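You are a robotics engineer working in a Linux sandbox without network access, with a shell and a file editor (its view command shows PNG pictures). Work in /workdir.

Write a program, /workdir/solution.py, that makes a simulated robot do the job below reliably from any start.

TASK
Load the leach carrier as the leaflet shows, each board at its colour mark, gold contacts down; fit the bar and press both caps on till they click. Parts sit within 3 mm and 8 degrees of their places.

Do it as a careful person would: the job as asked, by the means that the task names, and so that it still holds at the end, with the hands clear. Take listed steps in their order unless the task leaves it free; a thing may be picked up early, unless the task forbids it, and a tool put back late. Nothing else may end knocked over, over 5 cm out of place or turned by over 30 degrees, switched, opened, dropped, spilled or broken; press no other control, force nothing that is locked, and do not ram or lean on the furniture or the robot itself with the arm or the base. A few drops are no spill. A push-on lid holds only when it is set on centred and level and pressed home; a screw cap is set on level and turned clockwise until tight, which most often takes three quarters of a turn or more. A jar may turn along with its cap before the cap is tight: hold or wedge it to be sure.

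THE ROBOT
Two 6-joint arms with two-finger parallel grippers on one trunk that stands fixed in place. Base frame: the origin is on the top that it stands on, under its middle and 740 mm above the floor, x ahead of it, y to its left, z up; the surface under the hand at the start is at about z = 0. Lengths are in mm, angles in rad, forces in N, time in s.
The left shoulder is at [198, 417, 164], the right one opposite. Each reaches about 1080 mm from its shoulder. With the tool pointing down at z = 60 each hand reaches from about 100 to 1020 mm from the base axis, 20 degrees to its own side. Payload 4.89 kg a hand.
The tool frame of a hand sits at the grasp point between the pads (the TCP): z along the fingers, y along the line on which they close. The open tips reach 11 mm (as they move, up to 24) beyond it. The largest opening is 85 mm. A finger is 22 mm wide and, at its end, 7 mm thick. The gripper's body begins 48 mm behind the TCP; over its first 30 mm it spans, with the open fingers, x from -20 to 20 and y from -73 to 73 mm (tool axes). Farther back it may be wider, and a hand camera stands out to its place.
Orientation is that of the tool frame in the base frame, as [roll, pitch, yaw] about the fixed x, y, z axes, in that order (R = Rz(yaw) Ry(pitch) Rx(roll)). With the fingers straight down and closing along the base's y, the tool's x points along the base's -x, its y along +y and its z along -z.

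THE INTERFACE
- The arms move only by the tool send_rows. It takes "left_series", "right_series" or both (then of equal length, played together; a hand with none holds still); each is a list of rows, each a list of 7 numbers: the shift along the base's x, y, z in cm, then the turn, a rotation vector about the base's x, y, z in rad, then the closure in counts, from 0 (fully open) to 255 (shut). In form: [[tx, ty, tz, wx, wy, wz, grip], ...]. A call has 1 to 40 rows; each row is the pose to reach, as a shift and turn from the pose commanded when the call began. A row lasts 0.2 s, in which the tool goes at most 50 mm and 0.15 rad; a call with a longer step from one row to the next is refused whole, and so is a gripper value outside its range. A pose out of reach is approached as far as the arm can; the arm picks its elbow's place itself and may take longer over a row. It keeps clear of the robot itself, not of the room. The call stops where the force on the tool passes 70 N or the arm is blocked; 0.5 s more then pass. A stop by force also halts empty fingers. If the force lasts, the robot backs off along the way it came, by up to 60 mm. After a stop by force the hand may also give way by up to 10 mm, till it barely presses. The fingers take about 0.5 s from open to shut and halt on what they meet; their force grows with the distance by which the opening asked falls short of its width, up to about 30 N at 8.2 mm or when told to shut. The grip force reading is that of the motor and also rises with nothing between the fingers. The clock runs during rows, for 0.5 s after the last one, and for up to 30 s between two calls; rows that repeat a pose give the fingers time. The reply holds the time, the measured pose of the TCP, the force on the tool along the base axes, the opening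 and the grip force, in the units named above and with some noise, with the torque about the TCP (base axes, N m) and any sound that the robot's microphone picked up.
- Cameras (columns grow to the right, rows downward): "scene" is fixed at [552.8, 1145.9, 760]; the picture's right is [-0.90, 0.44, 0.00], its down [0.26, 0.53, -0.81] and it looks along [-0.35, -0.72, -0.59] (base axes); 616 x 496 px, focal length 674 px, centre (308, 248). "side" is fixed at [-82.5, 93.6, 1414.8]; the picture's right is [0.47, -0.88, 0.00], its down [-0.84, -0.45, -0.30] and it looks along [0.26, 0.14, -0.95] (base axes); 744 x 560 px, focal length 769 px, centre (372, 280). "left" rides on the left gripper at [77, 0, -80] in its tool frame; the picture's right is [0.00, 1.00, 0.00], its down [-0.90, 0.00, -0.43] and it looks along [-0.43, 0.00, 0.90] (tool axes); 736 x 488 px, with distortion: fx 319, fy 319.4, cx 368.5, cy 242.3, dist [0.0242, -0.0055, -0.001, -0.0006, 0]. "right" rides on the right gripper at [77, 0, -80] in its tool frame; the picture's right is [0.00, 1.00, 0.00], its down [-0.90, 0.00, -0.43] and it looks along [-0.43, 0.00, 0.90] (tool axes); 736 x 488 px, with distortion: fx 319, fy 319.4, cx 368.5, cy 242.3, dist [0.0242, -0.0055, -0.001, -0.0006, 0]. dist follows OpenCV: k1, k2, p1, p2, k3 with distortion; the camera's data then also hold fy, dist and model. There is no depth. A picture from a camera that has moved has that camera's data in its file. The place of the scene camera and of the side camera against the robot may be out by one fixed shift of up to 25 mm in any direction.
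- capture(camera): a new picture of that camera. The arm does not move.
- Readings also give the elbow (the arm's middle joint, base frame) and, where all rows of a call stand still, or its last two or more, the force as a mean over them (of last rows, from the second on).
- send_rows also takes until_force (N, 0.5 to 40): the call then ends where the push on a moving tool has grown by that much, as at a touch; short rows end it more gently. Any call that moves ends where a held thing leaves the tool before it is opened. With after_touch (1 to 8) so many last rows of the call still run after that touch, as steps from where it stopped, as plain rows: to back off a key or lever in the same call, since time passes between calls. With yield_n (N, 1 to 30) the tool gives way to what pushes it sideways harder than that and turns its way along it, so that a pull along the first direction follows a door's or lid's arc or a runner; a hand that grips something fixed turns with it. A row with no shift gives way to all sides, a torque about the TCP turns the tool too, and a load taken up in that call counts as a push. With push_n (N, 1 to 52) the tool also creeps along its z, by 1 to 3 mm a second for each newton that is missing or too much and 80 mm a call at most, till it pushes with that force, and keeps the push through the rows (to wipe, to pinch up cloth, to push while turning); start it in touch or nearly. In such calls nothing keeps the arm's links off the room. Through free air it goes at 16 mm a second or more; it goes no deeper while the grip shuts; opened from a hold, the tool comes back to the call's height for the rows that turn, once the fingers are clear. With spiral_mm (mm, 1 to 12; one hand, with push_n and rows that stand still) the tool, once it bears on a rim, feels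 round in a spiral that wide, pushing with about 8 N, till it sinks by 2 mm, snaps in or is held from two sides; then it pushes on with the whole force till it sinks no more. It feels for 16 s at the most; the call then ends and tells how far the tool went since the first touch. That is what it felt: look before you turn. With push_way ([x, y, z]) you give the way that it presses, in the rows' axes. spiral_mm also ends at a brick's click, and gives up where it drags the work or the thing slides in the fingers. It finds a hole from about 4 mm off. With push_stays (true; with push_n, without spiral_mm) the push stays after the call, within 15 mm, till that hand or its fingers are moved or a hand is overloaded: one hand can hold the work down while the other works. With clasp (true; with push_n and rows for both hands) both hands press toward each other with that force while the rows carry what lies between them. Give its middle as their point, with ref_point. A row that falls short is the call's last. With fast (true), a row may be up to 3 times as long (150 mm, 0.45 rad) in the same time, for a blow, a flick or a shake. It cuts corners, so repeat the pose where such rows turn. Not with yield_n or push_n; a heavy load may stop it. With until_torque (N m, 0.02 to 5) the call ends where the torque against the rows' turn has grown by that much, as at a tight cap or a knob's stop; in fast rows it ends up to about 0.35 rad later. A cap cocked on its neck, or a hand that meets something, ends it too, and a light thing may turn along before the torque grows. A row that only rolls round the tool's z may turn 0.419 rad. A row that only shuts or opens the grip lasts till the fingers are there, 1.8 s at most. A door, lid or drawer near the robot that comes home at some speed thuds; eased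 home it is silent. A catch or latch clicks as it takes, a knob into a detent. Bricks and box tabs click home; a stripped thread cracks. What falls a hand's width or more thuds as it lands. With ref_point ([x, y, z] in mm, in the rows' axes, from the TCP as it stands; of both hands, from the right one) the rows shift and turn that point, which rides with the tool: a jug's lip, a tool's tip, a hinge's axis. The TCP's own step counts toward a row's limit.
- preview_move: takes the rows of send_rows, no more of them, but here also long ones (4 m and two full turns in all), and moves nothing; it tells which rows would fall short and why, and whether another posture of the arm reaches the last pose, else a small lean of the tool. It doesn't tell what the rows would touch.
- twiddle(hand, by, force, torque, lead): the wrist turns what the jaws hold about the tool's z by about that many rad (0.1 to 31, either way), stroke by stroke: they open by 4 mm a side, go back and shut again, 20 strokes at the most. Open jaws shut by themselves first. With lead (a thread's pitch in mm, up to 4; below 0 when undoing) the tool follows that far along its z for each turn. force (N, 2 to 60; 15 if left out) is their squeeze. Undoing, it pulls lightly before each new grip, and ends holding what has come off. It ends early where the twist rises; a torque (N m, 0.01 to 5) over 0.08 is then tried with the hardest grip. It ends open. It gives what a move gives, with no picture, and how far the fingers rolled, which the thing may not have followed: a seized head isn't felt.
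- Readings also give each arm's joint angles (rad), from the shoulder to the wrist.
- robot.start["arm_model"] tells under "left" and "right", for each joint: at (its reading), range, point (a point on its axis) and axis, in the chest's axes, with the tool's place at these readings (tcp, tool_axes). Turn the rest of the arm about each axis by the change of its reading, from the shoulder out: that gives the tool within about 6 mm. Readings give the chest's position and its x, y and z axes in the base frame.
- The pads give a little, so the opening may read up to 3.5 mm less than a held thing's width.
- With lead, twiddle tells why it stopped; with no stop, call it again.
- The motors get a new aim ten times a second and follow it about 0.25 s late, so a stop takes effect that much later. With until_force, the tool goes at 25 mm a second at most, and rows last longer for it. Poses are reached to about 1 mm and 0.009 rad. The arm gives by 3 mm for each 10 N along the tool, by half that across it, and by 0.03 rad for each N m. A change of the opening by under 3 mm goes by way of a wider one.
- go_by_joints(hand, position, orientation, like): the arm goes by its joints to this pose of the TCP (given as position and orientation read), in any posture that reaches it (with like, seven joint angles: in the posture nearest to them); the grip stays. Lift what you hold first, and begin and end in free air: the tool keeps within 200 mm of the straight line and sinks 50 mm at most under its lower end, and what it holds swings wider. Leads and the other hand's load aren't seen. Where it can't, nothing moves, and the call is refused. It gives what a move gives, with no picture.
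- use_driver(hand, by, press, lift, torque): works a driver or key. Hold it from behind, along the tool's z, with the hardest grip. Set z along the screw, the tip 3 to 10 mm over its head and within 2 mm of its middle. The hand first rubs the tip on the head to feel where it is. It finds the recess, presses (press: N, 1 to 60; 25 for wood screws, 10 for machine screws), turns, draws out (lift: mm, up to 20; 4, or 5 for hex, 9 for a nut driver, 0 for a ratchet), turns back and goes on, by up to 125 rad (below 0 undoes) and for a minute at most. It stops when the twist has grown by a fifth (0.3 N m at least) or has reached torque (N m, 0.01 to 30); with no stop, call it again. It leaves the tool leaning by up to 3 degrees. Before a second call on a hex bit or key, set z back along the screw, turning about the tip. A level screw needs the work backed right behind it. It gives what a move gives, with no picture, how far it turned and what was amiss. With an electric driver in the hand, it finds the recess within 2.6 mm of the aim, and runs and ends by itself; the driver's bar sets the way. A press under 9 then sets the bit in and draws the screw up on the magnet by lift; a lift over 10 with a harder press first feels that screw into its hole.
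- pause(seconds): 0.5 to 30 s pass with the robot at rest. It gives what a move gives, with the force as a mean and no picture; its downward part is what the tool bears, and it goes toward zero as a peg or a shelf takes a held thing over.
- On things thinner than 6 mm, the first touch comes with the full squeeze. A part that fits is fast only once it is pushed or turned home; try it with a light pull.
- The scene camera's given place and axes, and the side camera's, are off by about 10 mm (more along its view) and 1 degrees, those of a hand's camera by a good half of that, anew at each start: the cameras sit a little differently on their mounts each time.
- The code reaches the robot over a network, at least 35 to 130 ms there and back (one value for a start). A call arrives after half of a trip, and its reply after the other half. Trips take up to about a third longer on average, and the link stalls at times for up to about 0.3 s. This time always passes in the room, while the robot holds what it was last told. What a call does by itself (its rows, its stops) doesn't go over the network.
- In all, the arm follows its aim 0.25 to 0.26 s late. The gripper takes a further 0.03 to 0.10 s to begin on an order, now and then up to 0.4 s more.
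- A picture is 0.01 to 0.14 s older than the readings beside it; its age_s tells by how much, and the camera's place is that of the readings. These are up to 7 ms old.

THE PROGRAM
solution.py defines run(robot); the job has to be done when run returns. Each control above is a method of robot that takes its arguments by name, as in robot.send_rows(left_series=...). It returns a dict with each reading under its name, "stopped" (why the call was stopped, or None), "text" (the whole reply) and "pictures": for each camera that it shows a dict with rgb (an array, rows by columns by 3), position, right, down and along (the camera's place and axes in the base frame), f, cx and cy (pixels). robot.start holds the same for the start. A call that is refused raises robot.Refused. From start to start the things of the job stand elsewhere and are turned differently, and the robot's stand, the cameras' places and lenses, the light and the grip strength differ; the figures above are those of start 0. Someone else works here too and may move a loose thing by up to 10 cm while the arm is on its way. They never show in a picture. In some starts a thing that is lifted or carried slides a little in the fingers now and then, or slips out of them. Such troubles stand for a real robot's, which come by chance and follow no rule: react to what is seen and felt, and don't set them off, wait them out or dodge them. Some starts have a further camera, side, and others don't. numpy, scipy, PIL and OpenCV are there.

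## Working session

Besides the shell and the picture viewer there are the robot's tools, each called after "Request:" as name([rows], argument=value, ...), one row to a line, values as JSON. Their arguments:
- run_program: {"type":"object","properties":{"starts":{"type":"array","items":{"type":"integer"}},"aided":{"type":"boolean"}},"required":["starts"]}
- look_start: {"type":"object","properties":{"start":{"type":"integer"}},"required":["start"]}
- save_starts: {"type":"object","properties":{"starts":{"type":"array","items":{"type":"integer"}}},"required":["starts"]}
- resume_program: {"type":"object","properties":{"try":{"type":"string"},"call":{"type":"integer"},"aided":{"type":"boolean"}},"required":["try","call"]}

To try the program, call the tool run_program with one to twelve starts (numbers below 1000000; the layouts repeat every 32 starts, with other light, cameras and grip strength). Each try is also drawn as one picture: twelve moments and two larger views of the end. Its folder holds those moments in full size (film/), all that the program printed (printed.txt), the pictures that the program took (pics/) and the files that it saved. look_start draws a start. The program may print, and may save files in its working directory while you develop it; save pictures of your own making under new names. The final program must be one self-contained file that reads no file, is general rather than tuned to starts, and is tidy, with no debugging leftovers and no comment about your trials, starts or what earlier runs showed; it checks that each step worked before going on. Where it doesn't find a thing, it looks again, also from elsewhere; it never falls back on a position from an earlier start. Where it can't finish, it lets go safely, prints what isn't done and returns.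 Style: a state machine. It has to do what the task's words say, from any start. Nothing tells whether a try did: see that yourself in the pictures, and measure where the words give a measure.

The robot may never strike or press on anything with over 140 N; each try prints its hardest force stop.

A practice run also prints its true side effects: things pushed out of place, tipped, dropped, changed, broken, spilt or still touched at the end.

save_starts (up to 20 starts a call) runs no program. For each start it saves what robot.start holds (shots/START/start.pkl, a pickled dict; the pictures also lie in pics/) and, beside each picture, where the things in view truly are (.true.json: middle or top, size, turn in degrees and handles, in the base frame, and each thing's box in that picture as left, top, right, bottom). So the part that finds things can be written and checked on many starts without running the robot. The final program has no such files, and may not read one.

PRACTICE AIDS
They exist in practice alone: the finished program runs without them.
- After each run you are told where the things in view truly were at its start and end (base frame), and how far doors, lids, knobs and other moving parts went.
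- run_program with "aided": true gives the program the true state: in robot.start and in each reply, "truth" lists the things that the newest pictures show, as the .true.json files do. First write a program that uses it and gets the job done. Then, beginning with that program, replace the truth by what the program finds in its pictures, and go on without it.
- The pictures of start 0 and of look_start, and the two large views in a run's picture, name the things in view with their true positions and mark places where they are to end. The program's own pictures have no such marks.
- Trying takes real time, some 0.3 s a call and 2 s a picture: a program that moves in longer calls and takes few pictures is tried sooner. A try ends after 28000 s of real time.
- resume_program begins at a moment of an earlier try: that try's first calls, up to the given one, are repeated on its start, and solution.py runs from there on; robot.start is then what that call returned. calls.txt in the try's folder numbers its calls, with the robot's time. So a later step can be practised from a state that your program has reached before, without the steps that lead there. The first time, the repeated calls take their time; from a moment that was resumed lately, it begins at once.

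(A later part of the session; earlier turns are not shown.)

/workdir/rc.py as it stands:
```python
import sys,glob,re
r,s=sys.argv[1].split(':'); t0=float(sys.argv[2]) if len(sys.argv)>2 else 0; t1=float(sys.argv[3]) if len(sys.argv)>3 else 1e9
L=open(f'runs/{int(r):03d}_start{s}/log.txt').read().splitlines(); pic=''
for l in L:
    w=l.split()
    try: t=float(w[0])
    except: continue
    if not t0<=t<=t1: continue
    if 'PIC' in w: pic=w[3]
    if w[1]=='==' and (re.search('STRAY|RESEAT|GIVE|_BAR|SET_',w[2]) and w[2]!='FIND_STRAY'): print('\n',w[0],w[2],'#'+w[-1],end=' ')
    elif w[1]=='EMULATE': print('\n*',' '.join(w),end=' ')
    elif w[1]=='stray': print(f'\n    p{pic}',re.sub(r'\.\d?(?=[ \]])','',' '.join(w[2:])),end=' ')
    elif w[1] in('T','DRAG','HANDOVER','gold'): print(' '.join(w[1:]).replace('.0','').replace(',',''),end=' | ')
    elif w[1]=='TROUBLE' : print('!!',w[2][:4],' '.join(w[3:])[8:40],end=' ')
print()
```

```bash
cd /workdir; python3 rc.py 47:126 | cut -c1-220 | head -150
```

```text
* 109.8 EMULATE None yellow 
* 147.2 EMULATE None yellow 
* 186.2 EMULATE way green !! PICK 'a part slipped out of the finge 
    p25 [203 209 19] [-86 0 -67] 2.67 3.0 T green [200 208 18] 112 90 [17 19] | 
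 216.3 DRAG_STRAY #136 DRAG [ 24. -59. 0.] | 
    p29 [225 162 19] [-88 -0 -68] 2.41 2.99 T green [222 159 18] 112 90 [17 19] | 
 258.2 LIFT_STRAY #156 T green [222 159 18] 112 90 [17 19] | 
 274.2 INSPECT_STRAY #163 gold [ 0.58 -0.19] | T green [223 160 93] 113 90 [92 94] | 
 274.2 PASS_STRAY #164 HANDOVER left [370. -60. 135.] [0. 0. 8.] 0.6 | 
* 337.1 EMULATE drop green !! PICK 'a part slipped out of the finge 
    p40 [334 326 14] [-64 -0 8] 2.08 2.48 T green [334 323 9] 8 59 [0 18] | 
 370.9 DRAG_STRAY #228 DRAG [ 4. -30. 0.] | 
    p45 [334 325 16] [-73 -0 8] 2.29 2.91 T green [334 323 9] 8 59 [0 18] | 
 410.2 DRAG_STRAY #250 DRAG [-40. -6. -0.] | 
    p50 [332 326 15] [-68 -0 7] 2.21 2.7 T green [332 323 9] 8 59 [0 17] | 
 451.0 DRAG_STRAY #273 DRAG [40. 5. 0.] | 
    p55 [340 327 15] [-67 -0 7] 2.17 2.68 T green [338 323 9] 8 59 [0 17] | 
 492.6 DRAG_STRAY #296 DRAG [40. 6. 0.] | 
    p60 [340 326 16] [-72 -0 8] 2.21 2.76 T green [338 323 9] 8 59 [0 17] | 
 533.0 DRAG_STRAY #318 DRAG [ 4. -30. 0.] | 
    p65 [337 326 16] [-72 -0 7] 2.31 2.89 T green [338 323 9] 8 59 [0 17] | 
 573.2 DRAG_STRAY #340 DRAG [40. 5. 0.] | 
    p70 [340 326 14] [-66 0 7] 2.17 2.62 T green [338 323 9] 8 60 [0 17] | 
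 615.1 DRAG_STRAY #363 DRAG [-40. -5. 0.] | 
    p75 [337 326 6] [-72 0 8 ] 2.18 2.32 T green [336 324 5] 8 76 [0 10] | 
 656.0 DRAG_STRAY #385 DRAG [-40. -6. 0.] | 
    p80 [331 325 0] [88 -0 7] 2 2.3 T green [330 323 1] 8 90 [0 2] | 
 696.4 DRAG_STRAY #408 DRAG [40. 6. 0.] | 
    p85 [374 331 1 ] [87 -0 8] 1.72 2.36 T green [373 329 1] 8 90 [0 2] | 
 744.0 LIFT_STRAY #431 !! LIFT 'the fingers met something besid 
    p90 [374 331 0] [-90 0 8 ] 1.69 2.36 T green [373 329 1] 8 90 [0 2] | 
 782.0 LIFT_STRAY #452 !! LIFT 'the fingers met something besid 
    p95 [374 331 0] [87 0 8] 1.66 2.37 T green [373 329 1] 8 90 [0 2] | 
 820.8 DRAG_STRAY #473 DRAG [16. 2. 0.] | 
    p100 [385 333 1] [89 0 8] 1.67 2.4 T green [384 330 1] 8 90 [0 2] | 
 866.6 LIFT_STRAY #496 !! LIFT 'the fingers met something besid 
    p105 [385 333 0] [-91 -0 8] 1.73 2.38 T green [384 330 1] 8 90 [0 2] | 
 902.7 LIFT_STRAY #517 !! LIFT 'the fingers met something besid 
    p110 [385 333 1] [-89 -0 8] 1.75 2.4 T green [384 330 1] 8 90 [0 2] | 
 943.5 DRAG_STRAY #538 DRAG [ 3. -20. 0.] | 
    p115 [391 315 1] [92 -0 2] 2 2.56 T green [390 312 1] 2 90 [0 2] | 
 994.2 LIFT_STRAY #561 !! LIFT 'the fingers met something besid 
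    p120 [391 315 1] [-86 0 2 ] 1.87 2.55 T green [390 312 1] 2 90 [0 2] | 
 1032.3 LIFT_STRAY #582 !! LIFT 'the fingers met something besid 
    p125 [391 315 1] [92 0 2] 1.81 2.56 T green [390 312 1] 2 90 [0 2] | 
 1070.8 DRAG_STRAY #603 DRAG [ 5. -30. 0.] | 
    p129 [401 291 1 ] [-87 0 -1] 1.95 2.55 T green [400 288 1] -2 90 [0 2] | 
 1110.5 LIFT_STRAY #622 T green [400 288 1] -2 90 [0 2] | 
 1139.4 INSPECT_STRAY #633 gold [-0.16 0.62] | T green [402 291 91] -4 90 [90 92] | 
 1139.4 PASS_STRAY #634 HANDOVER right [370. -60. 135.] [-33. -0. 8.] 1.6 | 
* 1211.5 EMULATE carrier green !! PICK 'a part slipped out of the finge 
    p139 [170 156 33] [ 0 0 -66] 0.71 1.11 T green [170 155 32] 113 0 [17 47] | 
 1242.6 PINCH_STRAY #695 
* 1289.6 EMULATE way blue !! PICK 'a part slipped out of the finge 
    p148 [231 235 33] [ 1 0 -74 ] 0.29 0.93 T blue l [231 234 32] 106 0 [17 47] | 
 1321.3 PINCH_STRAY #750 
* 1376.1 EMULATE lean blue !! PICK 'a part slipped out of the finge 
    p158 [287 406 25 ] [1 0 8] 0 0.66 
* 1469.4 EMULATE carrier blue !! PICK 'a part slipped out of the finge 
    p167 [227 222 36] [ -1 -1 -64] 0.53 1.21 T blue l [229 223 32] 116 0 [17 47] | 
 1501.4 PINCH_STRAY #872 
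* 1547.2 EMULATE drop blue !! PICK 'a part slipped out of the finge 
    p177 [286 -36 19] [87 -0 -8] 2.95 3.0 T blue l [285 -35 18] -9 90 [17 19] | 
 1578.3 LIFT_STRAY #929 T blue l [285 -35 18] -9 90 [17 19] | 
 1595.5 INSPECT_STRAY #937 gold [ 0.22 -0.73] | T blue l [284 -34 89] -8 90 [88 90] | 
 1595.5 PASS_STRAY #938 HANDOVER left [330. 20. 135.] [20. 0. 8.] 0.6 | 
* 1654.5 EMULATE way blue !! PICK 'a part slipped out of the finge 
    p187 [240 118 30] [-46 -0 -66] 1.16 2.02 T blue l [237 117 29] 115 42 [16 41] | 
 1685.8 DRAG_STRAY #999 DRAG [ 9. -22. -0.] | 
    p191 [246 103 24] [-60 13 -72] 1 2.42 T blue l [244 101 24] 109 58 [0 49] | 
 1722.8 DRAG_STRAY #1019 DRAG [-23. -19. 0.] | 
    p195 [252 74 2] [ 96 -0 -80] 1.65 2.6 T blue l [249 72 1] 99 90 [0 2] | 
 1758.9 LIFT_STRAY #1039 T blue l [249 72 1] 99 90 [0 2] | 
 1774.7 INSPECT_STRAY #1046 gold [ 0.16 -0.73] | T blue l [251 71 85] 103 92 [78 91] | 
 1774.7 PASS_STRAY #1047 HANDOVER left [370. -60. 135.] [-20. -0. 8.] 10.7 | 
 1826.1 RESEAT_BOARD #1079 
 1846.0 RESEAT_BOARD #1091 
 1865.9 RESEAT_BOARD #1103 
    p203 [220 223 30] [ -1 0 -65] 0.86 1.13 T blue l [222 223 26] 113 6 [8 45] | 
 1912.6 PINCH_STRAY #1130 
    p210 [202 214 31] [ 0 -0 -66] 0.87 1.1 T blue l [203 214 26] 114 6 [8 45] | 
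 1964.6 PINCH_STRAY #1167 
* 2010.3 EMULATE carrier blue !! PICK 'a part slipped out of the finge 
    p219 [222 224 21] [-80 0 -63 ] 2.22 2.91 T blue l [220 222 18] 117 90 [17 19] | 
 2043.0 DRAG_STRAY #1223 DRAG [-22. 48. 0.] | 
    p223 [216 240 21] [-83 0 -63] 1.89 2.89 T blue l [214 238 18] 117 90 [17 19] | 
 2082.2 DRAG_STRAY #1243 DRAG [-15. 33. 0.] | 
    p227 [200 275 13] [-90 -12 -66] 2.52 2.76 T blue l [198 274 12] 114 90 [0 24] | 
 2126.8 DRAG_STRAY #1265 DRAG [-12. 28. 0.] | 
    p231 [200 276 13] [ 91 -13 -66] 2.55 2.77 T blue l [198 275 12] 114 90 [0 24] | 
 2162.3 DRAG_STRAY #1284 DRAG [ 15. -36. 0.] | 
    p235 [216 240 20] [ 94 -0 -66] 2.29 2.89 T blue l [214 239 18] 114 90 [17 19] | 
 2204.5 DRAG_STRAY #1305 DRAG [-14. 32. 0.] | 
    p239 [203 271 14] [-89 -15 -67] 2.51 2.76 T blue l [201 270 13] 114 90 [0 26] | 
 2246.7 DRAG_STRAY #1326 DRAG [-15. 36. -0.] | 
    p243 [204 271 15 ] [ 90 -13 -67] 2.56 2.81 T blue l [201 271 13] 114 90 [0 26] | 
 2277.8 DRAG_STRAY #1344 DRAG [-12. 28. 0.] | 
    p247 [203 272 15] [-88 -13 -66] 2.53 2.79 T blue l [201 271 13] 114 90 [0 26] | 
 2308.4 DRAG_STRAY #1362 DRAG [ 16. -36. 0.] | 
    p251 [219 237 20] [-85 -0 -67] 2.26 2.81 T blue l [218 236 18] 114 90 [17 19] | 
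 2351.9 DRAG_STRAY #1383 DRAG [ 57. -129. -0.] | 
    p255 [285 106 20] [ 94 -0 -78] 1.99 2.83 T blue l [283 105 18] 102 90 [17 19] | 
 2393.1 DRAG_STRAY #1403 DRAG [-6. 56. 0.] | 
    p259 [281 163 14] [-91 -14 -83] 2.43 2.7 T blue l [278 163 13] 97 90 [0 25] | 
 2432.4 DRAG_STRAY #1423 DRAG [-5. 39. -0.] | 
    p263 [281 164 14] [ 89 -11 -83 ] 2 2.84 T blue l [278 164 12] 97 90 [0 25] | 
 2470.4 DRAG_STRAY #1443 DRAG [-3. 30. 0.] | 
    p267 [281 165 15 ] [-91 -12 -83] 2.57 2.82 T blue l [278 164 12] 97 90 [0 25] | 
 2502.3 DRAG_STRAY #1462 DRAG [ 4. -39. 0.] | 
    p271 [285 127 20] [ 93 0 -84] 2.48 2.81 T blue l [283 126 18] 97 90 [17 19] | 
 2539.1 DRAG_STRAY #1482 DRAG [-30. -4. 0.] | 
    p275 [257 125 20] [ 84 -0 -81] 2.42 2.87 T blue l [254 124 18] 99 90 [17 19] | 
 2575.1 DRAG_STRAY #1502 DRAG [30. 5. 0.] | 
    p279 [283 130 19] [ 92 -0 -83] 2.35 2.71 T blue l [281 129 18] 97 90 [17 19] | 
 2611.7 DRAG_STRAY #1522 DRAG [ 18. -144. -0.] | 
    p284 [303 -16 20] [ 95 0 -89] 2.26 2.81 T blue l [302 -17 18] 92 90 [17 19] | 
 2654.8 DRAG_STRAY #1544 DRAG [ -2. -123. -0.] | 
    p289 [ 301 -124 21 ] [-94 0 89] 2.36 2.78 T blue l [300 -125 18] 92 90 [17 19] | 
 2703.1 DRAG_STRAY #1567 DRAG [-30. 1. 0.] | 
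    p293 [ 273 -121 23] [ 78 -2 -89 ] 2 3.01 T blue l [271 -123 18] 91 90 [17 19] | 
 2744.8 RIGHT_STRAY #1588 
    p298 [ 272 -122 22] [ 99 0 -90 ] 2.18 2.88 T blue l [271 -123 18] 91 90 [17 19] | 
 2795.0 DRAG_STRAY #1620 DRAG [ 0. 32. 0.] | 
    p302 [276 -93 20] [ 94 0 -90] 2 2.92 T blue l [274 -95 18] 91 90 [17 19] | 
 2837.2 LIFT_STRAY #1641 T blue l [274 -95 18] 91 90 [17 19] | 
 2852.9 INSPECT_STRAY #1648 gold [ 0.25 -0.73] | T blue l [276 -98 95] 88 90 [93 96] | 
 2852.9 PASS_STRAY #1649 HANDOVER right [370. -60. 135.] [20. 0. 8.] 1.4 | 
* 2930.7 EMULATE bench red !! PICK 'a part slipped out of the finge 
    p312 [420 -61 4] [86 1 -7] 2.34 2.62 T red de [419 -62 1] -7 90 [0 2] | 
 2963.2 DRAG_STRAY #1714 DRAG [12. -2. 0.] | 
    p316 [433 -63 3] [88 1 -7] 2.42 2.6 T red de [432 -64 1] -7 90 [0 2] | 
 3003.4 LIFT_STRAY #1733 T red de [432 -64 1] -7 90 [0 2] | 
 3026.8 INSPECT_STRAY #1742 gold [0.4 03] | T red de [430 -63 87] -8 90 [86 89] | 
 3026.8 PASS_STRAY #1743 HANDOVER left [330. 20. 135.] [-33. -0. 8.] 7.4 | 
* 3107.3 EMULATE way red !! PICK 'a part slipped out of the finge 
    p326 [323 182 14] [-0 -0 41] 0.72 0.83 T red de [322 181 15] 41 0 [0 30] | 
 3138.7 PINCH_STRAY #1810 
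 3176.3 RESEAT_BOARD #1834 
* 3211.6 EMULATE drop red !! PICK 'a part slipped out of the finge 
    p336 [ 329 -283 20] [-85 -0 10] 2 3.03 T red de [328 -286 18] 11 90 [17 19] | 
 3244.9 LIFT_STRAY #1883 T red de [328 -286 18] 11 90 [17 19] | 
 3261.7 INSPECT_STRAY #1891 gold [01 0.37] | T red de [328 -283 89] 13 90 [87 90] | 
 3261.7 PASS_STRAY #1892 HANDOVER left [330. 20. 135.] [33. -0. 8.] 6.8 | 
 3322.1 SEEK_BAR #1928 
 3327.5 PICK_BAR #1933 
 3344.4 FIT_BAR #1944 
 3368.1 CHECK_BAR #1960 !! FIT_ 'no hand reaches a part') !! FIT_ 'no hand reaches a part') !! FIT_ 'no hand reaches a part') 
 3443.3 SET_DOWN #2082 !! FIT_ 'no hand reaches a part') !! FIT_ 'no hand reaches a part') !! FIT_ 'no hand reaches a part') 
 3481.2 SET_DOWN #2175 
```

```bash
cd /workdir; cat src/p5_grasps.py; sed -n 1,120p src/p6_job.py
```

```text
# ---------------------------------------------------------------------------------------------
# Choosing grasps

GRIP_DEPTH = 16.0
PICK_GAP = 6.5
RELEASE_GAP = 5.7
LOOKING_GAP = 30.0
EDGE_GAP = 40.0
EDGE_LEAN = 0.5
BAR_GAP = 28.0
CAP_GAP = 34.0
CAP_LEANS = (0.0, 0.3, -0.3, 0.55)
PROP_DEPTH = 3.5
DRAG_SLIP = 1.2
HOVER = 60.0
HANDS_APART = 31.0
FACE_PINCH = (0.8, 4.5)
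PLATE_PINCH = (BAR_THICKNESS - 3.0, BAR_THICKNESS + 2.0)
HANDLE_PINCH = (HANDLE_WIDTH - 3.5, HANDLE_WIDTH + 2.0)
CAP_PINCH = (2 * CAP_RADIUS - 4.0, 2 * CAP_RADIUS + 2.0)
HANDOVER_SPOTS = ((330.0, 20.0, 135.0), (290.0, 120.0, 135.0), (370.0, -60.0, 135.0))
BAR_GRASP = tool_pose(0.0, 0.0, HANDLE_TOP - 18.0 + tip_reach(HANDLE_WIDTH))
PLATE_GRASPS = [tool_pose(x, 0.0, tip_reach(BAR_THICKNESS) - 16.0, yaw) for x in (-26.0, 26.0) for yaw in (0.0, np.pi)]
TURNING_X = 370.0
ON_PIN = 7.5
PIN_OVALS = ((1.2, 1.2), (2.2, 2.2), (3.3, 1.0), (3.3, 3.3), (4.5, 1.5), (6.0, 1.5), (7.5, 1.5))
FINGER_PRINTS = lattice([-11, 0, 11], [-36, -25, 25, 36], [20])
GRIPPER_HULL = np.r_[lattice([-14, 14], [-34, -24, 24, 34], [15]), lattice([-20, 20], [-62, -45, 45, 62], [-20]),
                     GRIPPER_BODY, GRIPPER_CAMERA]


@dataclass
class Transfer:
    """One board's way to a berth. grasp is the tool's pose in the board's frame."""
    hand: Hand
    source: Berth | Stray
    target: Berth
    grasp: np.ndarray


def board_grasps(length, depth=GRIP_DEPTH):
    """Tool poses that pinch a board's faces from its top edge, in its frame, each with a cost."""
    offsets = (0.0, 20.0) if length < 100 else (0.0, 33.0, 48.0, -12.0)
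    return [(abs(offset) / 50 + 6 * abs(tilt),
             pose(yaw=yaw) @ tool_pose(-offset, 0.0, -depth, 0.0, tilt) @ pose(z=-tip_reach(0.0)))
            for yaw, offset, tilt in itertools.product((0.0, np.pi), offsets, (0.0, 0.2, -0.2, 0.35, -0.35))]


def stray_grasps(stray, trays):
    """An opening, and the grasps by the faces for which a stray board has room at that opening."""
    for depth, gap in ((GRIP_DEPTH, 14.0), (GRIP_DEPTH, PICK_GAP), (10.0, 14.0), (9.0, 8.0), (6.0, 8.0)):
        grasps = [(cost, grasp) for cost, grasp in board_grasps(stray.length, depth)
                  if stray.frame[2, 2] > 0.7 and fingers_fit(stray.frame @ grasp, gap, trays)]
        if grasps:
            return gap, grasps
    # Only a slot keeps a board upright, and there is room round every slot.
    return PICK_GAP, board_grasps(stray.length) if stray.frame[2, 2] > 0.96 else []


def clears_posts(tool, carrier):
    fingers = apply(inverse(carrier.frame) @ tool, [(0, 0, 10), (0, 0, -10)])
    return np.all((np.abs(fingers[:, 0]) < 90) | (np.abs(fingers[:, 1]) > 27))


def rank_transfers(hand, source, targets, grasps):
    """The hand's ways to bring this board to one of these berths, the easiest first, with their costs."""
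    ranked = []
    for cost, grasp in grasps:
        effort = hand.effort(source.frame @ grasp)
        for target in targets:
            efforts = effort, hand.effort(target.frame @ grasp)
            if max(efforts) < TOO_STRAINED and clears_posts(target.frame @ grasp, target.tray):
                ranked.append((cost + sum(efforts), Transfer(hand, source, target, grasp)))
    return sorted(ranked, key=itemgetter(0))


def berth_under(stray, trays):
    """The free berth of its own colour in which a stray board stands, or None."""
    for berth in (b for tray in trays for b in tray.berths if not b.filled and b.colour == stray.colour):
        local = inverse(berth.frame) @ stray.frame
        room = (7.0, 4.2 if berth.tray.is_carrier else 7.0, 6.5)
        if np.all(np.abs(local[:3, 3]) < room) and local[2, 2] > 0.96 and abs(local[1, 0]) < 0.06:
            return berth
    return None


def prop_of(stray, trays):
    """The berth of the board against whose face a stray board leans, or None."""
    props = []
    for berth in (b for tray in trays for b in tray.berths if b.filled):
        local = inverse(berth.frame) @ stray.frame
        along, across, height = np.abs(local[0, 3]), np.abs(local[1, 3]), local[2, 3]
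        if along < 45 and across < 8 and -12.5 < height < 1 and local[2, 2] < 0.87 and abs(local[1, 0]) < 0.15:
            props.append((along, berth))
    return min(props, key=itemgetter(0))[1] if props else None


def lying_frame(stray, trays):
    """The level frame under the middle of a stray board that lies flat, x along the board; or None."""
    x, y, z = stray.centre
    level = BOARD_TOP if z > BOARD_TOP - 4 else float(ground_level(stray.centre, trays))
    if abs(stray.frame[2, 2]) > 0.33 or abs(stray.frame[2, 0]) > 0.1 or z > level + 7:
        return None
    return pose(x, y, level, np.arctan2(stray.frame[1, 0], stray.frame[0, 0]))


def edge_grasps(lying, length, trays):
    """Tool poses that have room to pinch a lying board's long edges, the camera over its longer part.
    The tool leans, as only the corners of the fingertips catch so thin an edge."""
    offsets = (length / 2 - 16,) if length < 100 else (10.0, 30.0, length / 2 - 16)
    leaning = tool_pose(0.0, 0.0, 11 * np.sin(EDGE_LEAN), 0.0, EDGE_LEAN) @ pose(z=-tip_reach(EDGE_GAP))
    tools = [lying @ pose(yaw=yaw) @ pose(offset) @ leaning for offset in offsets for yaw in (0.0, np.pi)]
    return [tool for tool in tools if fingers_fit(tool, EDGE_GAP, trays)]


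def drags(lying, length, trays, grasps, clear):
    """Shifts that draw a lying board to where its edges can be pinched, the best first. grasps gives the
    tool poses for that, and clear tells which share of some points is known to be free of other things."""
    outline = lattice(np.linspace(4 - length / 2, length / 2 - 4, 40), np.linspace(-9, 9, 7), [1.0])
    level, best = ground_level(lying[:3, 3], trays), []
    for way in circle(4):
        options, tools = [], []
        for reach in np.arange(8.0, 130.0, 4.0):
            moved = lying @ pose(*reach * way)
            if ground_level(apply(moved, 5 * way), trays) != level or obstructed(apply(moved, outline), trays):
                break
            barely, tools = not tools, grasps(moved)
            for tool in tools:
                room = clear(np.r_[apply(moved, outline[::7]), apply(tool, FINGER_PRINTS)])
                options.append((reach + 250 * (1 - room) + 30 * barely, moved[:3, 3] - lying[:3, 3]))
        best += sorted(options, key=itemgetter(0))[:1]
    return [shift for _, shift in sorted(best, key=itemgetter(0))]


def slides(stray, trays, clear):
    """Shifts that may free a board that is propped up or hemmed in, the best first: off a tray along its
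    slots, where no other board bars the way; on the bench, down its slope or along its length."""
    along, normal = stray.frame[:3, 0] * (1, 1, 0), stray.frame[:3, 1] * np.sign(stray.frame[2, 1])
    downhill = 30.0 * unit(normal * (1, 1, 0))
    tray = next((tray for tray in trays if tray.covers(stray.centre)), None)
    if tray is None:
        return [downhill, 40.0 * along, -40.0 * along]

    def cost(shift):
        landing = apply(stray.frame, board_patch(stray.length)) * (1, 1, 0) + shift
        return np.linalg.norm(shift) + 250 * (1 - clear(landing))

    y = apply(inverse(tray.frame), stray.centre)[1]
    outward = [(side * (TRAY_HALF_WIDTH + 15.0) - y) * tray.frame[:3, 1] for side in (-1, 1)]
    return [*sorted(outward, key=cost), downhill]


def board_patch(length):
    """Points that cover a board, in its frame."""
    return lattice(np.linspace(-length / 2, length / 2, 12), [0.0], np.linspace(-BOARD_HEIGHT, 0.0, 4))


def pressing_tools(stray, shift, trays):
    """Tool poses with room to put the shut fingertips on a fallen board's upper face and make this shift."""
    yaw = np.arctan2(stray.frame[1, 0], stray.frame[0, 0])
    xs, zs = stray.length * np.array([0.0, 0.2, -0.2]), [-15.0, -10.0, -20.0, -5.0, -25.0]
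    tools = [tool_pose(*spot + FINGERTIPS, yaw + quarter * np.pi / 2)
             for spot in apply(stray.frame, lattice(xs, [0.0], zs)) for quarter in range(4)]
    for share in (0.0, 0.25, 0.5, 0.75, 1.0):
        fitting = [tool for tool in tools if fingers_fit(raised(shifted(tool, share * shift), 3.0), 0.0, trays)]
        tools = fitting or tools
    return tools


def tipping_frames(point):
    """Frames round this point at which a board's lower edge is on the bench and it leans enough to fall flat."""
    return [pose(*point[:2] + reach * way[:2], 0.0, k * np.pi / 4, roll=roll) @ pose(z=BOARD_HEIGHT)
            for reach, way, k, roll in itertools.product((90, 130, 170), circle(12), range(8), (0.45, -0.45))]


def plate_edge(bar):
    """Where a bar that lies on its side has its plate's upper edge: a frame like a board's, in the bar's frame."""
    side = np.sign(bar[2, 1])
    return pose(0.0, side * BAR_HALF_WIDTH, BAR_THICKNESS / 2, roll=-side * np.pi / 2)


def handover_frames(giver, held):
    """Frames for a part that is held from its side, tipped so that its top faces the other hand."""
    for spot, yaw, turn, roll in itertools.product(HANDOVER_SPOTS, (0.0, np.pi), (0.0, 0.5, -0.5), (1, -1)):
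        frame = pose(*spot, yaw + turn, roll=roll * np.pi / 4)
        pointing = (frame @ inverse(held))[:3, 2]
        if pointing[2] < 0 and pointing[1] * giver.handedness < 0:
            yield frame


def cap_grasps(foot, lean, yaw=0.0):
    """Tool poses that lean this much and hold an upright cap with its foot at this point."""
    tips = foot + (0, 0, 3.0 + 11.0 * abs(np.sin(lean)))
    return [tool_pose(*tips, yaw + k * np.pi / 6, lean) @ pose(z=-tip_reach(2 * CAP_RADIUS)) for k in range(12)]


# ---------------------------------------------------------------------------------------------
# The state machine

class State(Enum):
    SURVEY = auto()
    CALIBRATE = auto()
    READ_MARKS = auto()
    READ_RACKS = auto()
    CHOOSE_BOARD = auto()
    PICK_BOARD = auto()
    INSERT_BOARD = auto()
    CHECK_BOARD = auto()
    RESEAT_BOARD = auto()
    FIND_STRAY = auto()
    PINCH_STRAY = auto()
    RIGHT_STRAY = auto()
    LAY_STRAY = auto()
    DRAG_STRAY = auto()
    LIFT_STRAY = auto()
    INSPECT_STRAY = auto()
    PASS_STRAY = auto()
    SEEK_BAR = auto()
    FIND_BAR = auto()
    PICK_BAR = auto()
    LIFT_BAR = auto()
    PASS_BAR = auto()
    FIT_BAR = auto()
    CHECK_BAR = auto()
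    SEEK_CAP = auto()
    PICK_CAP = auto()
    FIT_CAP = auto()
    PRESS_CAP = auto()
    SET_DOWN = auto()
    WITHDRAW = auto()
    GIVE_UP = auto()
    END = auto()


# The state in which to try again with a part that is still held after trouble.
RETRY = {State.INSERT_BOARD: State.INSERT_BOARD, State.LAY_STRAY: State.LAY_STRAY,
         State.INSPECT_STRAY: State.INSPECT_STRAY, State.PASS_STRAY: State.INSPECT_STRAY,
         State.PASS_BAR: State.PASS_BAR, State.FIT_BAR: State.FIT_BAR, State.FIT_CAP: State.FIT_CAP}
# After every third failure in these states the part is set down and taken afresh.
REGRIP = (State.PASS_STRAY, State.PASS_BAR, State.FIT_BAR, State.FIT_CAP)
MOST_VISITS = 24


class Job:
    """What is known of the bench, and one method for each state, which gives the next state.

    Every board is either in a filled berth or among the strays; one in the fingers is a stray too.
    """

    def __init__(self, robot):
        self.hands = [Hand(robot, "left"), Hand(robot, "right")]
        self.hand = self.hands[0]
        self.carrier = new_carrier(np.eye(4))
        self.racks, self.strays = [], []
        self.bare_posts = [-POST_X, POST_X]
        self.visits = Counter()     # states entered since the last part was put in its place
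        self.tried = []             # tool poses at which a part has been tried since then
        self.dragged = []           # places from which a board has been dragged since then
        self.transfer = None        # the way of the board at hand
        self.stray = None           # that board, once it has left its berth
        self.held = None            # the pose of the held part in the tool's frame
        self.height = None          # how far the board just let go stands above its seat
        self.evidence = 0.0         # how clearly the marks show that the carrier's x points to its red end
        self.ground = None          # the bench round a stray board or a cap, seen from above
        self.bar = None             # the frame at which the bar was last known to be
        self.cap = None             # the rough place of the cap that is next
        self.post = None            # the post that it goes on
        self.lean = None            # how the tool leans while it holds that cap

    @property
    def trays(self):
        return [self.carrier, *self.racks]

    @property
    def obstacles(self):
        """What is known to be in the way of a stray board."""
        return self.trays if self.bar is None else [*self.trays, LooseBar(self.bar)]

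    @property
    def holder(self):
        return next((hand for hand in self.hands if hand.holding), None)

    @property
    def loading(self):
        return not all(berth.filled for berth in self.carrier.berths)

    @property
    def partner(self):
        """The hand that is not at work."""
        return next(hand for hand in self.hands if hand is not self.hand)

    def boards(self, colour):
        return [berth for rack in self.racks for berth in rack.berths if berth.filled and berth.colour == colour]

    def gaps(self, colour):
        return [berth for berth in self.carrier.berths if not berth.filled and berth.colour == colour]

    def undone(self):
        steps = [f"{len(self.gaps(colour))} {colour} board(s)" for colour in LOADING_ORDER if self.gaps(colour)]
        if not self.carrier.bar_fitted:
            steps.append("the bar")
        if self.bare_posts:
            steps.append(f"{len(self.bare_posts)} cap(s)")
        return steps

    def note_progress(self):
        self.visits.clear()
        self.tried.clear()
        self.dragged.clear()

    # Choosing hands and poses

    def use(self, hand):
        """Puts this hand to work and the other out of its way."""
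```

```bash
cd /workdir; sed -n 120,520p src/p6_job.py
```

```text
        """Puts this hand to work and the other out of its way."""
        self.hand = hand
        self.partner.park()
        return hand

    def easiest(self, tools, hands=None, cost=lambda tool: 0.0):
        """The easiest of these tool poses that a hand can reach; that hand is put to work."""
        options = [(hand.effort(tool) + cost(tool) + 1.5 * (hand is not self.hand), hand, tool)
                   for hand in hands or self.hands for tool in tools if hand.strain(tool) < TOO_STRAINED]
        for _, hand, tool in sorted(options, key=itemgetter(0))[:12]:
            if self.use(hand).route(tool):
                return tool
        raise Trouble("no hand reaches a part")

    def repeats(self, tool):
        """How often the fingers have been tried at about this place and this way round."""
        tips = apply(tool, FINGERTIPS)
        return sum(distance(tips, apply(other, FINGERTIPS)) < 10 and abs(tool[:3, 1] @ other[:3, 1]) > 0.8
                   for other in self.tried)

    def approach_stray(self, tools, gap):
        """Brings a hand above the best of these tool poses at the stray board, and gives that pose."""
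        def cost(tool):
            crowding = 1 - self.clear_share(apply(tool, FINGER_PRINTS))
            return distance(apply(tool, FINGERTIPS), self.stray.centre) / 10 + 20 * crowding + 6 * self.repeats(tool)
        tool = self.easiest(tools, cost=cost)
        self.tried.append(tool)
        self.hand.travel(raised(tool, HOVER), gap)
        return tool

    def plan(self, source, targets, grasps):
        """The easiest transfer that a hand can really make; that hand is put to work."""
        rankings = [rank_transfers(hand, source, targets, grasps) for hand in self.hands]
        for ranking in sorted(filter(None, rankings), key=lambda r: r[0][0] + 1.5 * (r[0][1].hand is not self.hand)):
            hand, verdicts = self.use(ranking[0][1].hand), {}
            for _, transfer in ranking:
                for place in (transfer.source, transfer.target):
                    key = place, transfer.grasp.tobytes()
                    if key not in verdicts and len(verdicts) < 30:
                        verdicts[key] = bool(hand.route(raised(place.frame @ transfer.grasp, -2.0)))
                    if not verdicts.get(key):
                        break
                else:
                    trace_log("PLAN", transfer.hand.name, transfer.source.colour, np.round(transfer.source.frame[:2, 3]), "->", transfer.target.x, transfer.target.y, "cost", round(_, 1), "grasp", np.round(transfer.grasp[:3, 3]), np.round(transfer.grasp[0, 2], 2))  #DBG
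                    return transfer
        raise Trouble(f"no hand can bring a {source.colour} board to the carrier")

    # Looking about

    def views(self, poses, hands=None, most=4):
        """Pictures from the easiest of these tool poses, by the hand at work first."""
        for hand in hands or sorted(self.hands, key=lambda h: h is not self.hand):
            costs = [hand.effort(tool) + 0.15 * k for k, tool in enumerate(poses)]
            for k in np.argsort(costs)[:most]:
                if costs[k] < TOO_STRAINED and self.use(hand).try_travel(poses[k], FULL_GAP):
                    yield hand.look()

    def overviews(self):
        """Pictures of the whole bench, each from another place."""
        yield from self.views([PARK["left"]], self.hands[:1])
        for spot, yaw in (((330, 300, 0), -1.0), ((330, -60, 0), 0.8), ((300, 120, 0), 0.0)):
            poses = [viewpoint(spot, yaw + turn, 520, 0.2) for turn in (0, 0.5, -0.5)]
            yield from itertools.islice(self.views(poses), 1)

    def views_over(self, point, height, yaw=0.0):
        """Pictures from straight above a point, facing along yaw or against it if that is easy."""
        turns = np.radians([0, 180, 25, -25, 155, -155, 55, -55, 125, -125, 90, -90])
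        return self.views([viewpoint(point, yaw + turn, height, 0.1) for turn in turns], most=3)

    def views_around(self, point, yaw):
        """One picture from above a point and one from either side of the line that runs along yaw."""
        views = list(itertools.islice(self.views_over(point, 230, yaw), 1))
        for side in (1, -1):
            poses = [viewpoint(point, yaw + side * np.pi / 2 + turn, 215, 0.42) for turn in (0, 0.4, -0.4, 0.8, -0.8)]
            views += itertools.islice(self.views(poses), 1)
        return views

    def search(self, last, places, locate):
        """The frame of a part that was last at this frame, looked for at these places and then round the
        first of them; or None. locate gives it, or None, from the views of one place."""
        yaw, searched = np.arctan2(last[1, 0], last[0, 0]), []
        places = [*places, *places[0] + 130.0 * circle(5)]
        while places:
            place = np.array([*places.pop(0)[:2], TRAY_TOP])
            if all(distance(place, other) > 50 for other in searched):
                searched.append(place)
                views = self.views_around(place, yaw)
                frame = locate(views, place) if views else None
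                if frame is None:
                    continue
                if any(distance(frame[:3, 3], other) <= 50 for other in searched):
                    self.ground = TopView(views[0], 0.0, around(place, 220), 3.0)
                    return frame
                places.insert(0, frame[:3, 3])
                yaw = np.arctan2(frame[1, 0], frame[0, 0])
        for tray in self.trays:
            self.relocate(tray)
        return None

    def relocate(self, tray):
        """Looks for a tray round its last place, and tells whether it was found."""
        others = [other for other in self.trays if other is not tray]
        for view in self.views_over(tray.centre, 290 if tray.is_carrier else 230, heading(tray.frame) + np.pi / 2):
            if tray.is_carrier:
                rough = spot_carrier(view, tray, tray.centre, 120)
                frame = None if rough is None else fit_carrier(view, tray, rough, 8.0)
            else:
                frame = spot_rack(view, tray, tray.centre, 120, others)
            if frame is not None:
                tray.frame = frame
                return True
        return False

    def sight_bar(self):
        """Notes where the bar lies if an overview shows it, and tells whether one does."""
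        for view in self.overviews():
            frame = spot_bar(view, self.trays)
            if frame is not None:
                self.bar = frame
                return True
        return False

    def sight_carrier(self, view):
        """Brings the carrier's frame up to date, looking again from above if this view is not enough for that.
        Tells whether the hand at work can go on from this view."""
        hand, before = self.hand, self.carrier.frame
        frame = fit_carrier(view, self.carrier, before)
        if frame is not None:
            self.carrier.frame = frame
            return True
        if not self.relocate(self.carrier):
            raise Trouble("the carrier is lost from sight")
        ends = [(-POST_X, 0.0, 0.0), (POST_X, 0.0, 0.0)]
        moved = np.abs(apply(before, ends) - apply(self.carrier.frame, ends)).max()
        return moved < 3.0 and self.use(hand).try_travel(view.tool)

    # States: finding the carrier and the boards

    def survey(self):
        for view in self.overviews():
            frame = spot_carrier(view, self.carrier, BENCH_MIDDLE, 230)
            if frame is not None:
                self.carrier.frame = frame
                return State.CALIBRATE
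        raise Trouble("the carrier is nowhere to be seen")

    def calibrate(self):
        carrier, self.evidence = self.carrier, 0.0
        for hand in sorted(self.hands, key=lambda h: h is not self.hand):
            views = []
            for quarter, (aside, height, lean) in enumerate(2 * [(100, 300, 0.15), (0, 175, 0.6)]):
                yaw = heading(carrier.frame) + quarter * np.pi / 2
                poses = [viewpoint(apply(carrier.frame @ pose(yaw=quarter * np.pi / 2), (0, share * aside, TRAY_TOP)),
                                   yaw + turn, height + more, lean + leaning)
                         for share in (1, 0)
                         for more, leaning in ((0, 0), (20, 0.25), (50, -0.3)) for turn in (0, 0.3, -0.3)]
                views += itertools.islice(self.views(poses, [hand]), 1)
            result = calibrate_camera(views, carrier)
            if result is None:
                raise Trouble(f"the {hand.name} camera could not be calibrated")
            hand.mount, carrier.frame = result
            hand.gains = hand.gains * white_balance(views, carrier)
            self.evidence += sum(mark_evidence(view, carrier) for view in views)
        return State.READ_MARKS

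    def read_marks(self):
        """Tells the carrier's red end from its green one, by the marks on one of its long sides."""
        carrier = self.carrier
        for side in (1, -1):
            poses = [viewpoint(apply(carrier.frame, (0.0, side * TRAY_HALF_WIDTH, 9.0)),
                               heading(carrier.frame) - side * np.pi / 2 + turn, height, lean)
                     for turn in (0, 0.5, -0.5, 0.9, -0.9, 1.2, -1.2) for height, lean in ((200, 0.6), (260, 0.75))]
            views = self.views(poses, most=3)
            while abs(self.evidence) < 0.5 and (view := next(views, None)):
                if self.sight_carrier(view):
                    self.evidence += mark_evidence(view, carrier)
        trace_log("marks", self.evidence)  #DBG
        if abs(self.evidence) < 0.5:
            raise Trouble("the carrier's colour marks cannot be read")
        if self.evidence < 0:
            carrier.frame = carrier.frame @ HALF_TURN
        return State.READ_RACKS

    def read_racks(self):
        self.racks = []
        for overview in self.overviews():
            for middle in spot_racks(overview, self.carrier):
                if not any(rack.covers(middle, 20.0) for rack in self.racks):
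                    self.add_rack(middle)
            if all(len(self.boards(colour)) >= len(self.gaps(colour)) for colour in LOADING_ORDER):
                return State.CHOOSE_BOARD
        raise Trouble("not all boards were found")

    def add_rack(self, middle):
        rack = next(filter(None, (identify_rack(view, middle) for view in self.views_over(middle, 190))), None)
        if rack is None:
            return
        poses = [viewpoint(rack.centre + (0, 0, BOARD_TOP), heading(rack.frame) + turn, 200, lean)
                 for lean in (0.55, 0.7) for turn in (0, np.pi, 0.4, -0.4, np.pi + 0.4, np.pi - 0.4)]
        for view in self.views(poses):
            berths = read_rack(view, rack)
            if berths:
                rack.berths = berths
                trace_log("RACK", np.round(rack.centre, 1), round(np.degrees(heading(rack.frame)), 1), [(b.colour[0], b.chips, b.filled) for b in rack.berths])  #DBG
                self.racks.append(rack)
                return

    # States: loading the boards

    def choose_board(self):
        colour = next((colour for colour in LOADING_ORDER if self.gaps(colour)), None)
        if colour is None:
            return State.SEEK_BAR
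        self.stray = next((stray for stray in self.strays if stray.colour == colour), None)
        if self.stray:
            return State.FIND_STRAY
        # The board that is farthest from the right arm has the fewest berths to choose from.
        source = max(self.boards(colour), key=lambda berth: distance(berth.frame[:3, 3], ARM_BASE["right"]))
        self.transfer = self.plan(source, self.gaps(colour), board_grasps(source.length))
        return State.PICK_BOARD

    def vacate(self, berth):
        """Counts a berth's board among the strays from now on."""
        berth.filled = False
        self.strays.append(Stray(berth.colour, berth.frame))
        return self.strays[-1]

    def fill(self, berth, stray):
        berth.filled = True
        self.strays.remove(stray)

    def take(self, frame, grasp, gap, thickness, top=0.0):
        """Pinches the part that stands at this frame, with its top at this z, and notes how it is held."""
        depth = top - apply(grasp, FINGERTIPS)[2]
        self.hand.pinch(frame @ grasp, gap, -(depth + 5.0) * frame[:3, 2], thickness, (1.5, 0.7, 2.0))
        along, _, height = apply(inverse(self.hand.tool @ inverse(grasp)), frame[:3, 3])
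        self.held = inverse(grasp) @ pose(along, 0.0, height)

    def pick_board(self):
        hand, source, grasp = self.hand, self.transfer.source, self.transfer.grasp
        hand.travel(raised(source.frame @ grasp, HOVER), LOOKING_GAP)
        view = hand.look()
        board = standing_board(view, source)
        if board is None or not rack_matches(view, source.tray):
            before = source.frame
            self.relocate(source.tray)
            if distance(before[:3, 3], source.frame[:3, 3]) > 3.0 or self.visits[State.PICK_BOARD] == 1:
                return State.CHOOSE_BOARD
            if board is None:
                self.vacate(source)
                return State.CHOOSE_BOARD
            self.use(hand).travel(view.tool, LOOKING_GAP)
        self.take(board, grasp, PICK_GAP, FACE_PINCH)
        # The pinch sets the board upright, and the light rack follows.
        across = (inverse(source.frame) @ hand.tool @ self.held)[1, 3]
        source.tray.frame = shifted(source.tray.frame, across * source.frame[:3, 1])
        self.stray = self.vacate(source)
        hand.rise()
        return State.INSERT_BOARD

    def backdrops(self):
        """Tool poses from which the held board's end stands out against a plain strip of the carrier."""
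        carrier, target = self.carrier, self.transfer.target
        taken = [berth.x for berth in carrier.berths if berth.filled]
        strips = [*(carrier.slot_xs[1:] - CARRIER_PITCH / 2), -120.0, 120.0]
        for x in sorted(strips, key=lambda x: abs(x - target.x) + 300 * any(abs(x - t) < 15 for t in taken)):
            board = shifted(target.frame, (x - target.x) * carrier.frame[:3, 0] + (0, 0, HOVER))
            eye = apply(inverse(board), self.hand.eye_at(board @ inverse(self.held)))
            yield board @ pose(y=0.4 * eye[1]) @ inverse(self.held)

    def insert_board(self):
        hand, target, shifts = self.use(self.holder), self.transfer.target, []
        for tool in itertools.islice((tool for tool in self.backdrops() if hand.try_travel(tool)), 4):
            view = hand.look()
            if not self.sight_carrier(view):
                return State.INSERT_BOARD
            shift = held_board_shift(view, view.tool @ self.held, target.length)
            trace_log("end shift", shift and round(shift, 1))  #DBG
            if shift is not None:
                if abs(shift) < 3.5 or any(abs(shift - other) < 1.5 for other in shifts):
                    self.held = self.held @ pose(shift)
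                    break
                shifts.append(shift)
        seat, foot = target.frame @ inverse(self.held), apply(self.held, (0, 0, -BOARD_HEIGHT))
        entry = (TRAY_TOP + 1.5 if target.colour == "yellow" else STOP_TOP + 2.0) - SLOT_FLOOR
        hand.travel(raised(seat, HOVER))
        for height, step, room in ((18.0, 4.0, (1.0, 1.0, 2.5)), (entry, 2.0, (0.3, 0.9, 0.9))):
            if hand.feel_down(seat[2, 3] + height + 1.0, 3.0, step):
                break
            hand.settle(raised(seat, height), foot, room)
        if hand.tool[2, 3] > seat[2, 3] + 18.0:
            raise Trouble("something is in the way of a board")
        if not carrier_in_place(hand.look(), self.carrier, 2.5) and self.visits[State.INSERT_BOARD] < 4:
            raise Trouble("the carrier has moved")
        hand.set_gap(RELEASE_GAP)
        self.stray.frame = target.frame
        return State.CHECK_BOARD

    def board_height(self, along):
        """How far the board's top edge stands above its seat, felt that far along from the grasp."""
        target = self.transfer.target
        height = self.hand.touch(target.frame @ pose(along) @ self.transfer.grasp, BOARD_TOP)
        if height is None or not -2.5 < height < 10.5:
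            raise Trouble("a board is not in its slot")
        return height

    def check_board(self):
        self.height = self.board_height(0.0)
        if self.height > 0.9:
            return State.RESEAT_BOARD if self.visits[State.RESEAT_BOARD] < 3 else State.FIND_STRAY
        self.fill(self.transfer.target, self.stray)
        self.note_progress()
        self.hand.rise()
        return State.CHOOSE_BOARD

    def reseat_board(self):
        """Draws a board that rests on a stop toward its lower end."""
        hand, target, grasp = self.hand, self.transfer.target, self.transfer.grasp
        along = -np.sign(grasp[0, 3] or 1.0) * min(30.0, 0.25 * target.length)
        slope = (self.board_height(along) - self.height) / along
        hand.move(raised(hand.tool, 10.0))
        tool = target.frame @ grasp
        tool = raised(tool, BOARD_TOP + self.height - 8.5 - apply(tool, FINGERTIPS)[2])
        hand.pinch(tool, 12.0, (0.0, 0.0, -18.0), FACE_PINCH)
        hand.feel(-np.sign(slope) * 9.0 * target.frame[:3, 0] + (0, 0, 0.5), 2.5, 0.7)
        hand.set_gap(RELEASE_GAP)
        return State.CHECK_BOARD

    # States: a board that has fallen

    def find_stray(self):
        stray = self.stray
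        if self.visits[State.FIND_STRAY] == 1:
            self.sight_bar()
        for tray in self.trays:
            if tray.is_carrier or tray.covers(stray.centre, 60.0):
                self.relocate(tray)
        places = [stray.centre, self.transfer.source.frame[:3, 3], self.transfer.target.frame[:3, 3]]
        frame = self.search(stray.frame, places, partial(locate_board, stray.colour, self.trays, stray.misses % 2 == 0))
        if frame is None:
            stray.misses += 1
            print(f"A {stray.colour} board is nowhere to be seen.")
            return State.FIND_STRAY if stray.misses < 4 else State.GIVE_UP
        stray.frame, stray.misses = turned_like(frame, stray.frame), 0
        return self.next_for_stray()

    def next_for_stray(self):
        """The state that suits the way in which the stray board stands or lies."""
        stray, trays = self.stray, self.trays
        prop = prop_of(stray, trays)
        leans_in_rack = prop is not None and not prop.tray.is_carrier
        stray.toppled |= stray.frame[2, 2] < 0.85 and not leans_in_rack and stray.colour != "yellow"
        berth = None if stray.toppled else berth_under(stray, trays)
        if berth and not berth.tray.is_carrier:
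            self.fill(berth, stray)
            return State.CHOOSE_BOARD
        if berth and self.visits[State.RESEAT_BOARD] < 3 and self.visits[State.CHECK_BOARD] < 5:
            self.transfer = self.plan(berth, [berth], board_grasps(berth.length))
            self.hand.travel(raised(berth.frame @ self.transfer.grasp, HOVER), 0.0)
            return State.CHECK_BOARD
        stray.attempts += 1
        if prop and stray.attempts <= 3:
            return State.RIGHT_STRAY
        if stray_grasps(stray, self.obstacles)[1] and stray.attempts <= 4:
            return State.PINCH_STRAY
        lying = lying_frame(stray, trays)
        if lying is not None and self.edge_grasps(lying) and stray.attempts <= 2:
            return State.LIFT_STRAY
        return State.DRAG_STRAY

    def edge_grasps(self, lying):
        """The edge grasps on the stray board, if it lay at this frame, that are easy for some hand."""
        limit = min(EASY + 0.5 * len(self.dragged), STRAINED)
        return [tool for tool in edge_grasps(lying, self.stray.length, self.obstacles)
                if min(hand.effort(tool) for hand in self.hands) < limit]

    def pinch_stray(self):
        """Takes a board that still stands, more or less."""
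        stray = self.stray
        gap, grasps = stray_grasps(stray, self.obstacles)
        grasps = [(cost + 6 * self.repeats(stray.frame @ grasp), grasp) for cost, grasp in grasps]
        self.transfer = self.plan(stray, self.gaps(stray.colour), grasps)
        hand, grasp = self.hand, self.transfer.grasp
        self.tried.append(stray.frame @ grasp)
        hand.travel(stray.frame @ pose(z=HOVER) @ grasp, LOOKING_GAP)
        board = standing_board(hand.look(), stray)
        self.take(stray.frame if board is None else board, grasp, gap, FACE_PINCH)
        hand.rise()
        return State.LAY_STRAY if stray.toppled else State.INSERT_BOARD

    def lay_stray(self):
        """Lays a board that may be upside down flat on the bare bench, to be lifted with a face in view."""
        hand, stray, bare = self.use(self.holder), self.stray, self.ground.bareness()
        patch = lattice(np.linspace(-0.5, 0.5, 9) * (stray.length + 30), np.linspace(-50, 50, 9), [-BOARD_HEIGHT / 3])

        def cost(tool):
            points = apply(tool @ self.held, patch) * (1, 1, 0) + (0, 0, 1.0)
            return 40 * np.mean(self.ground.pick(bare, points) == 0) + 10 * obstructed(points, self.obstacles)

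        tool = self.easiest([frame @ inverse(self.held) for frame in tipping_frames(stray.centre)], [hand], cost)
        hand.travel(raised(tool, HOVER))
```

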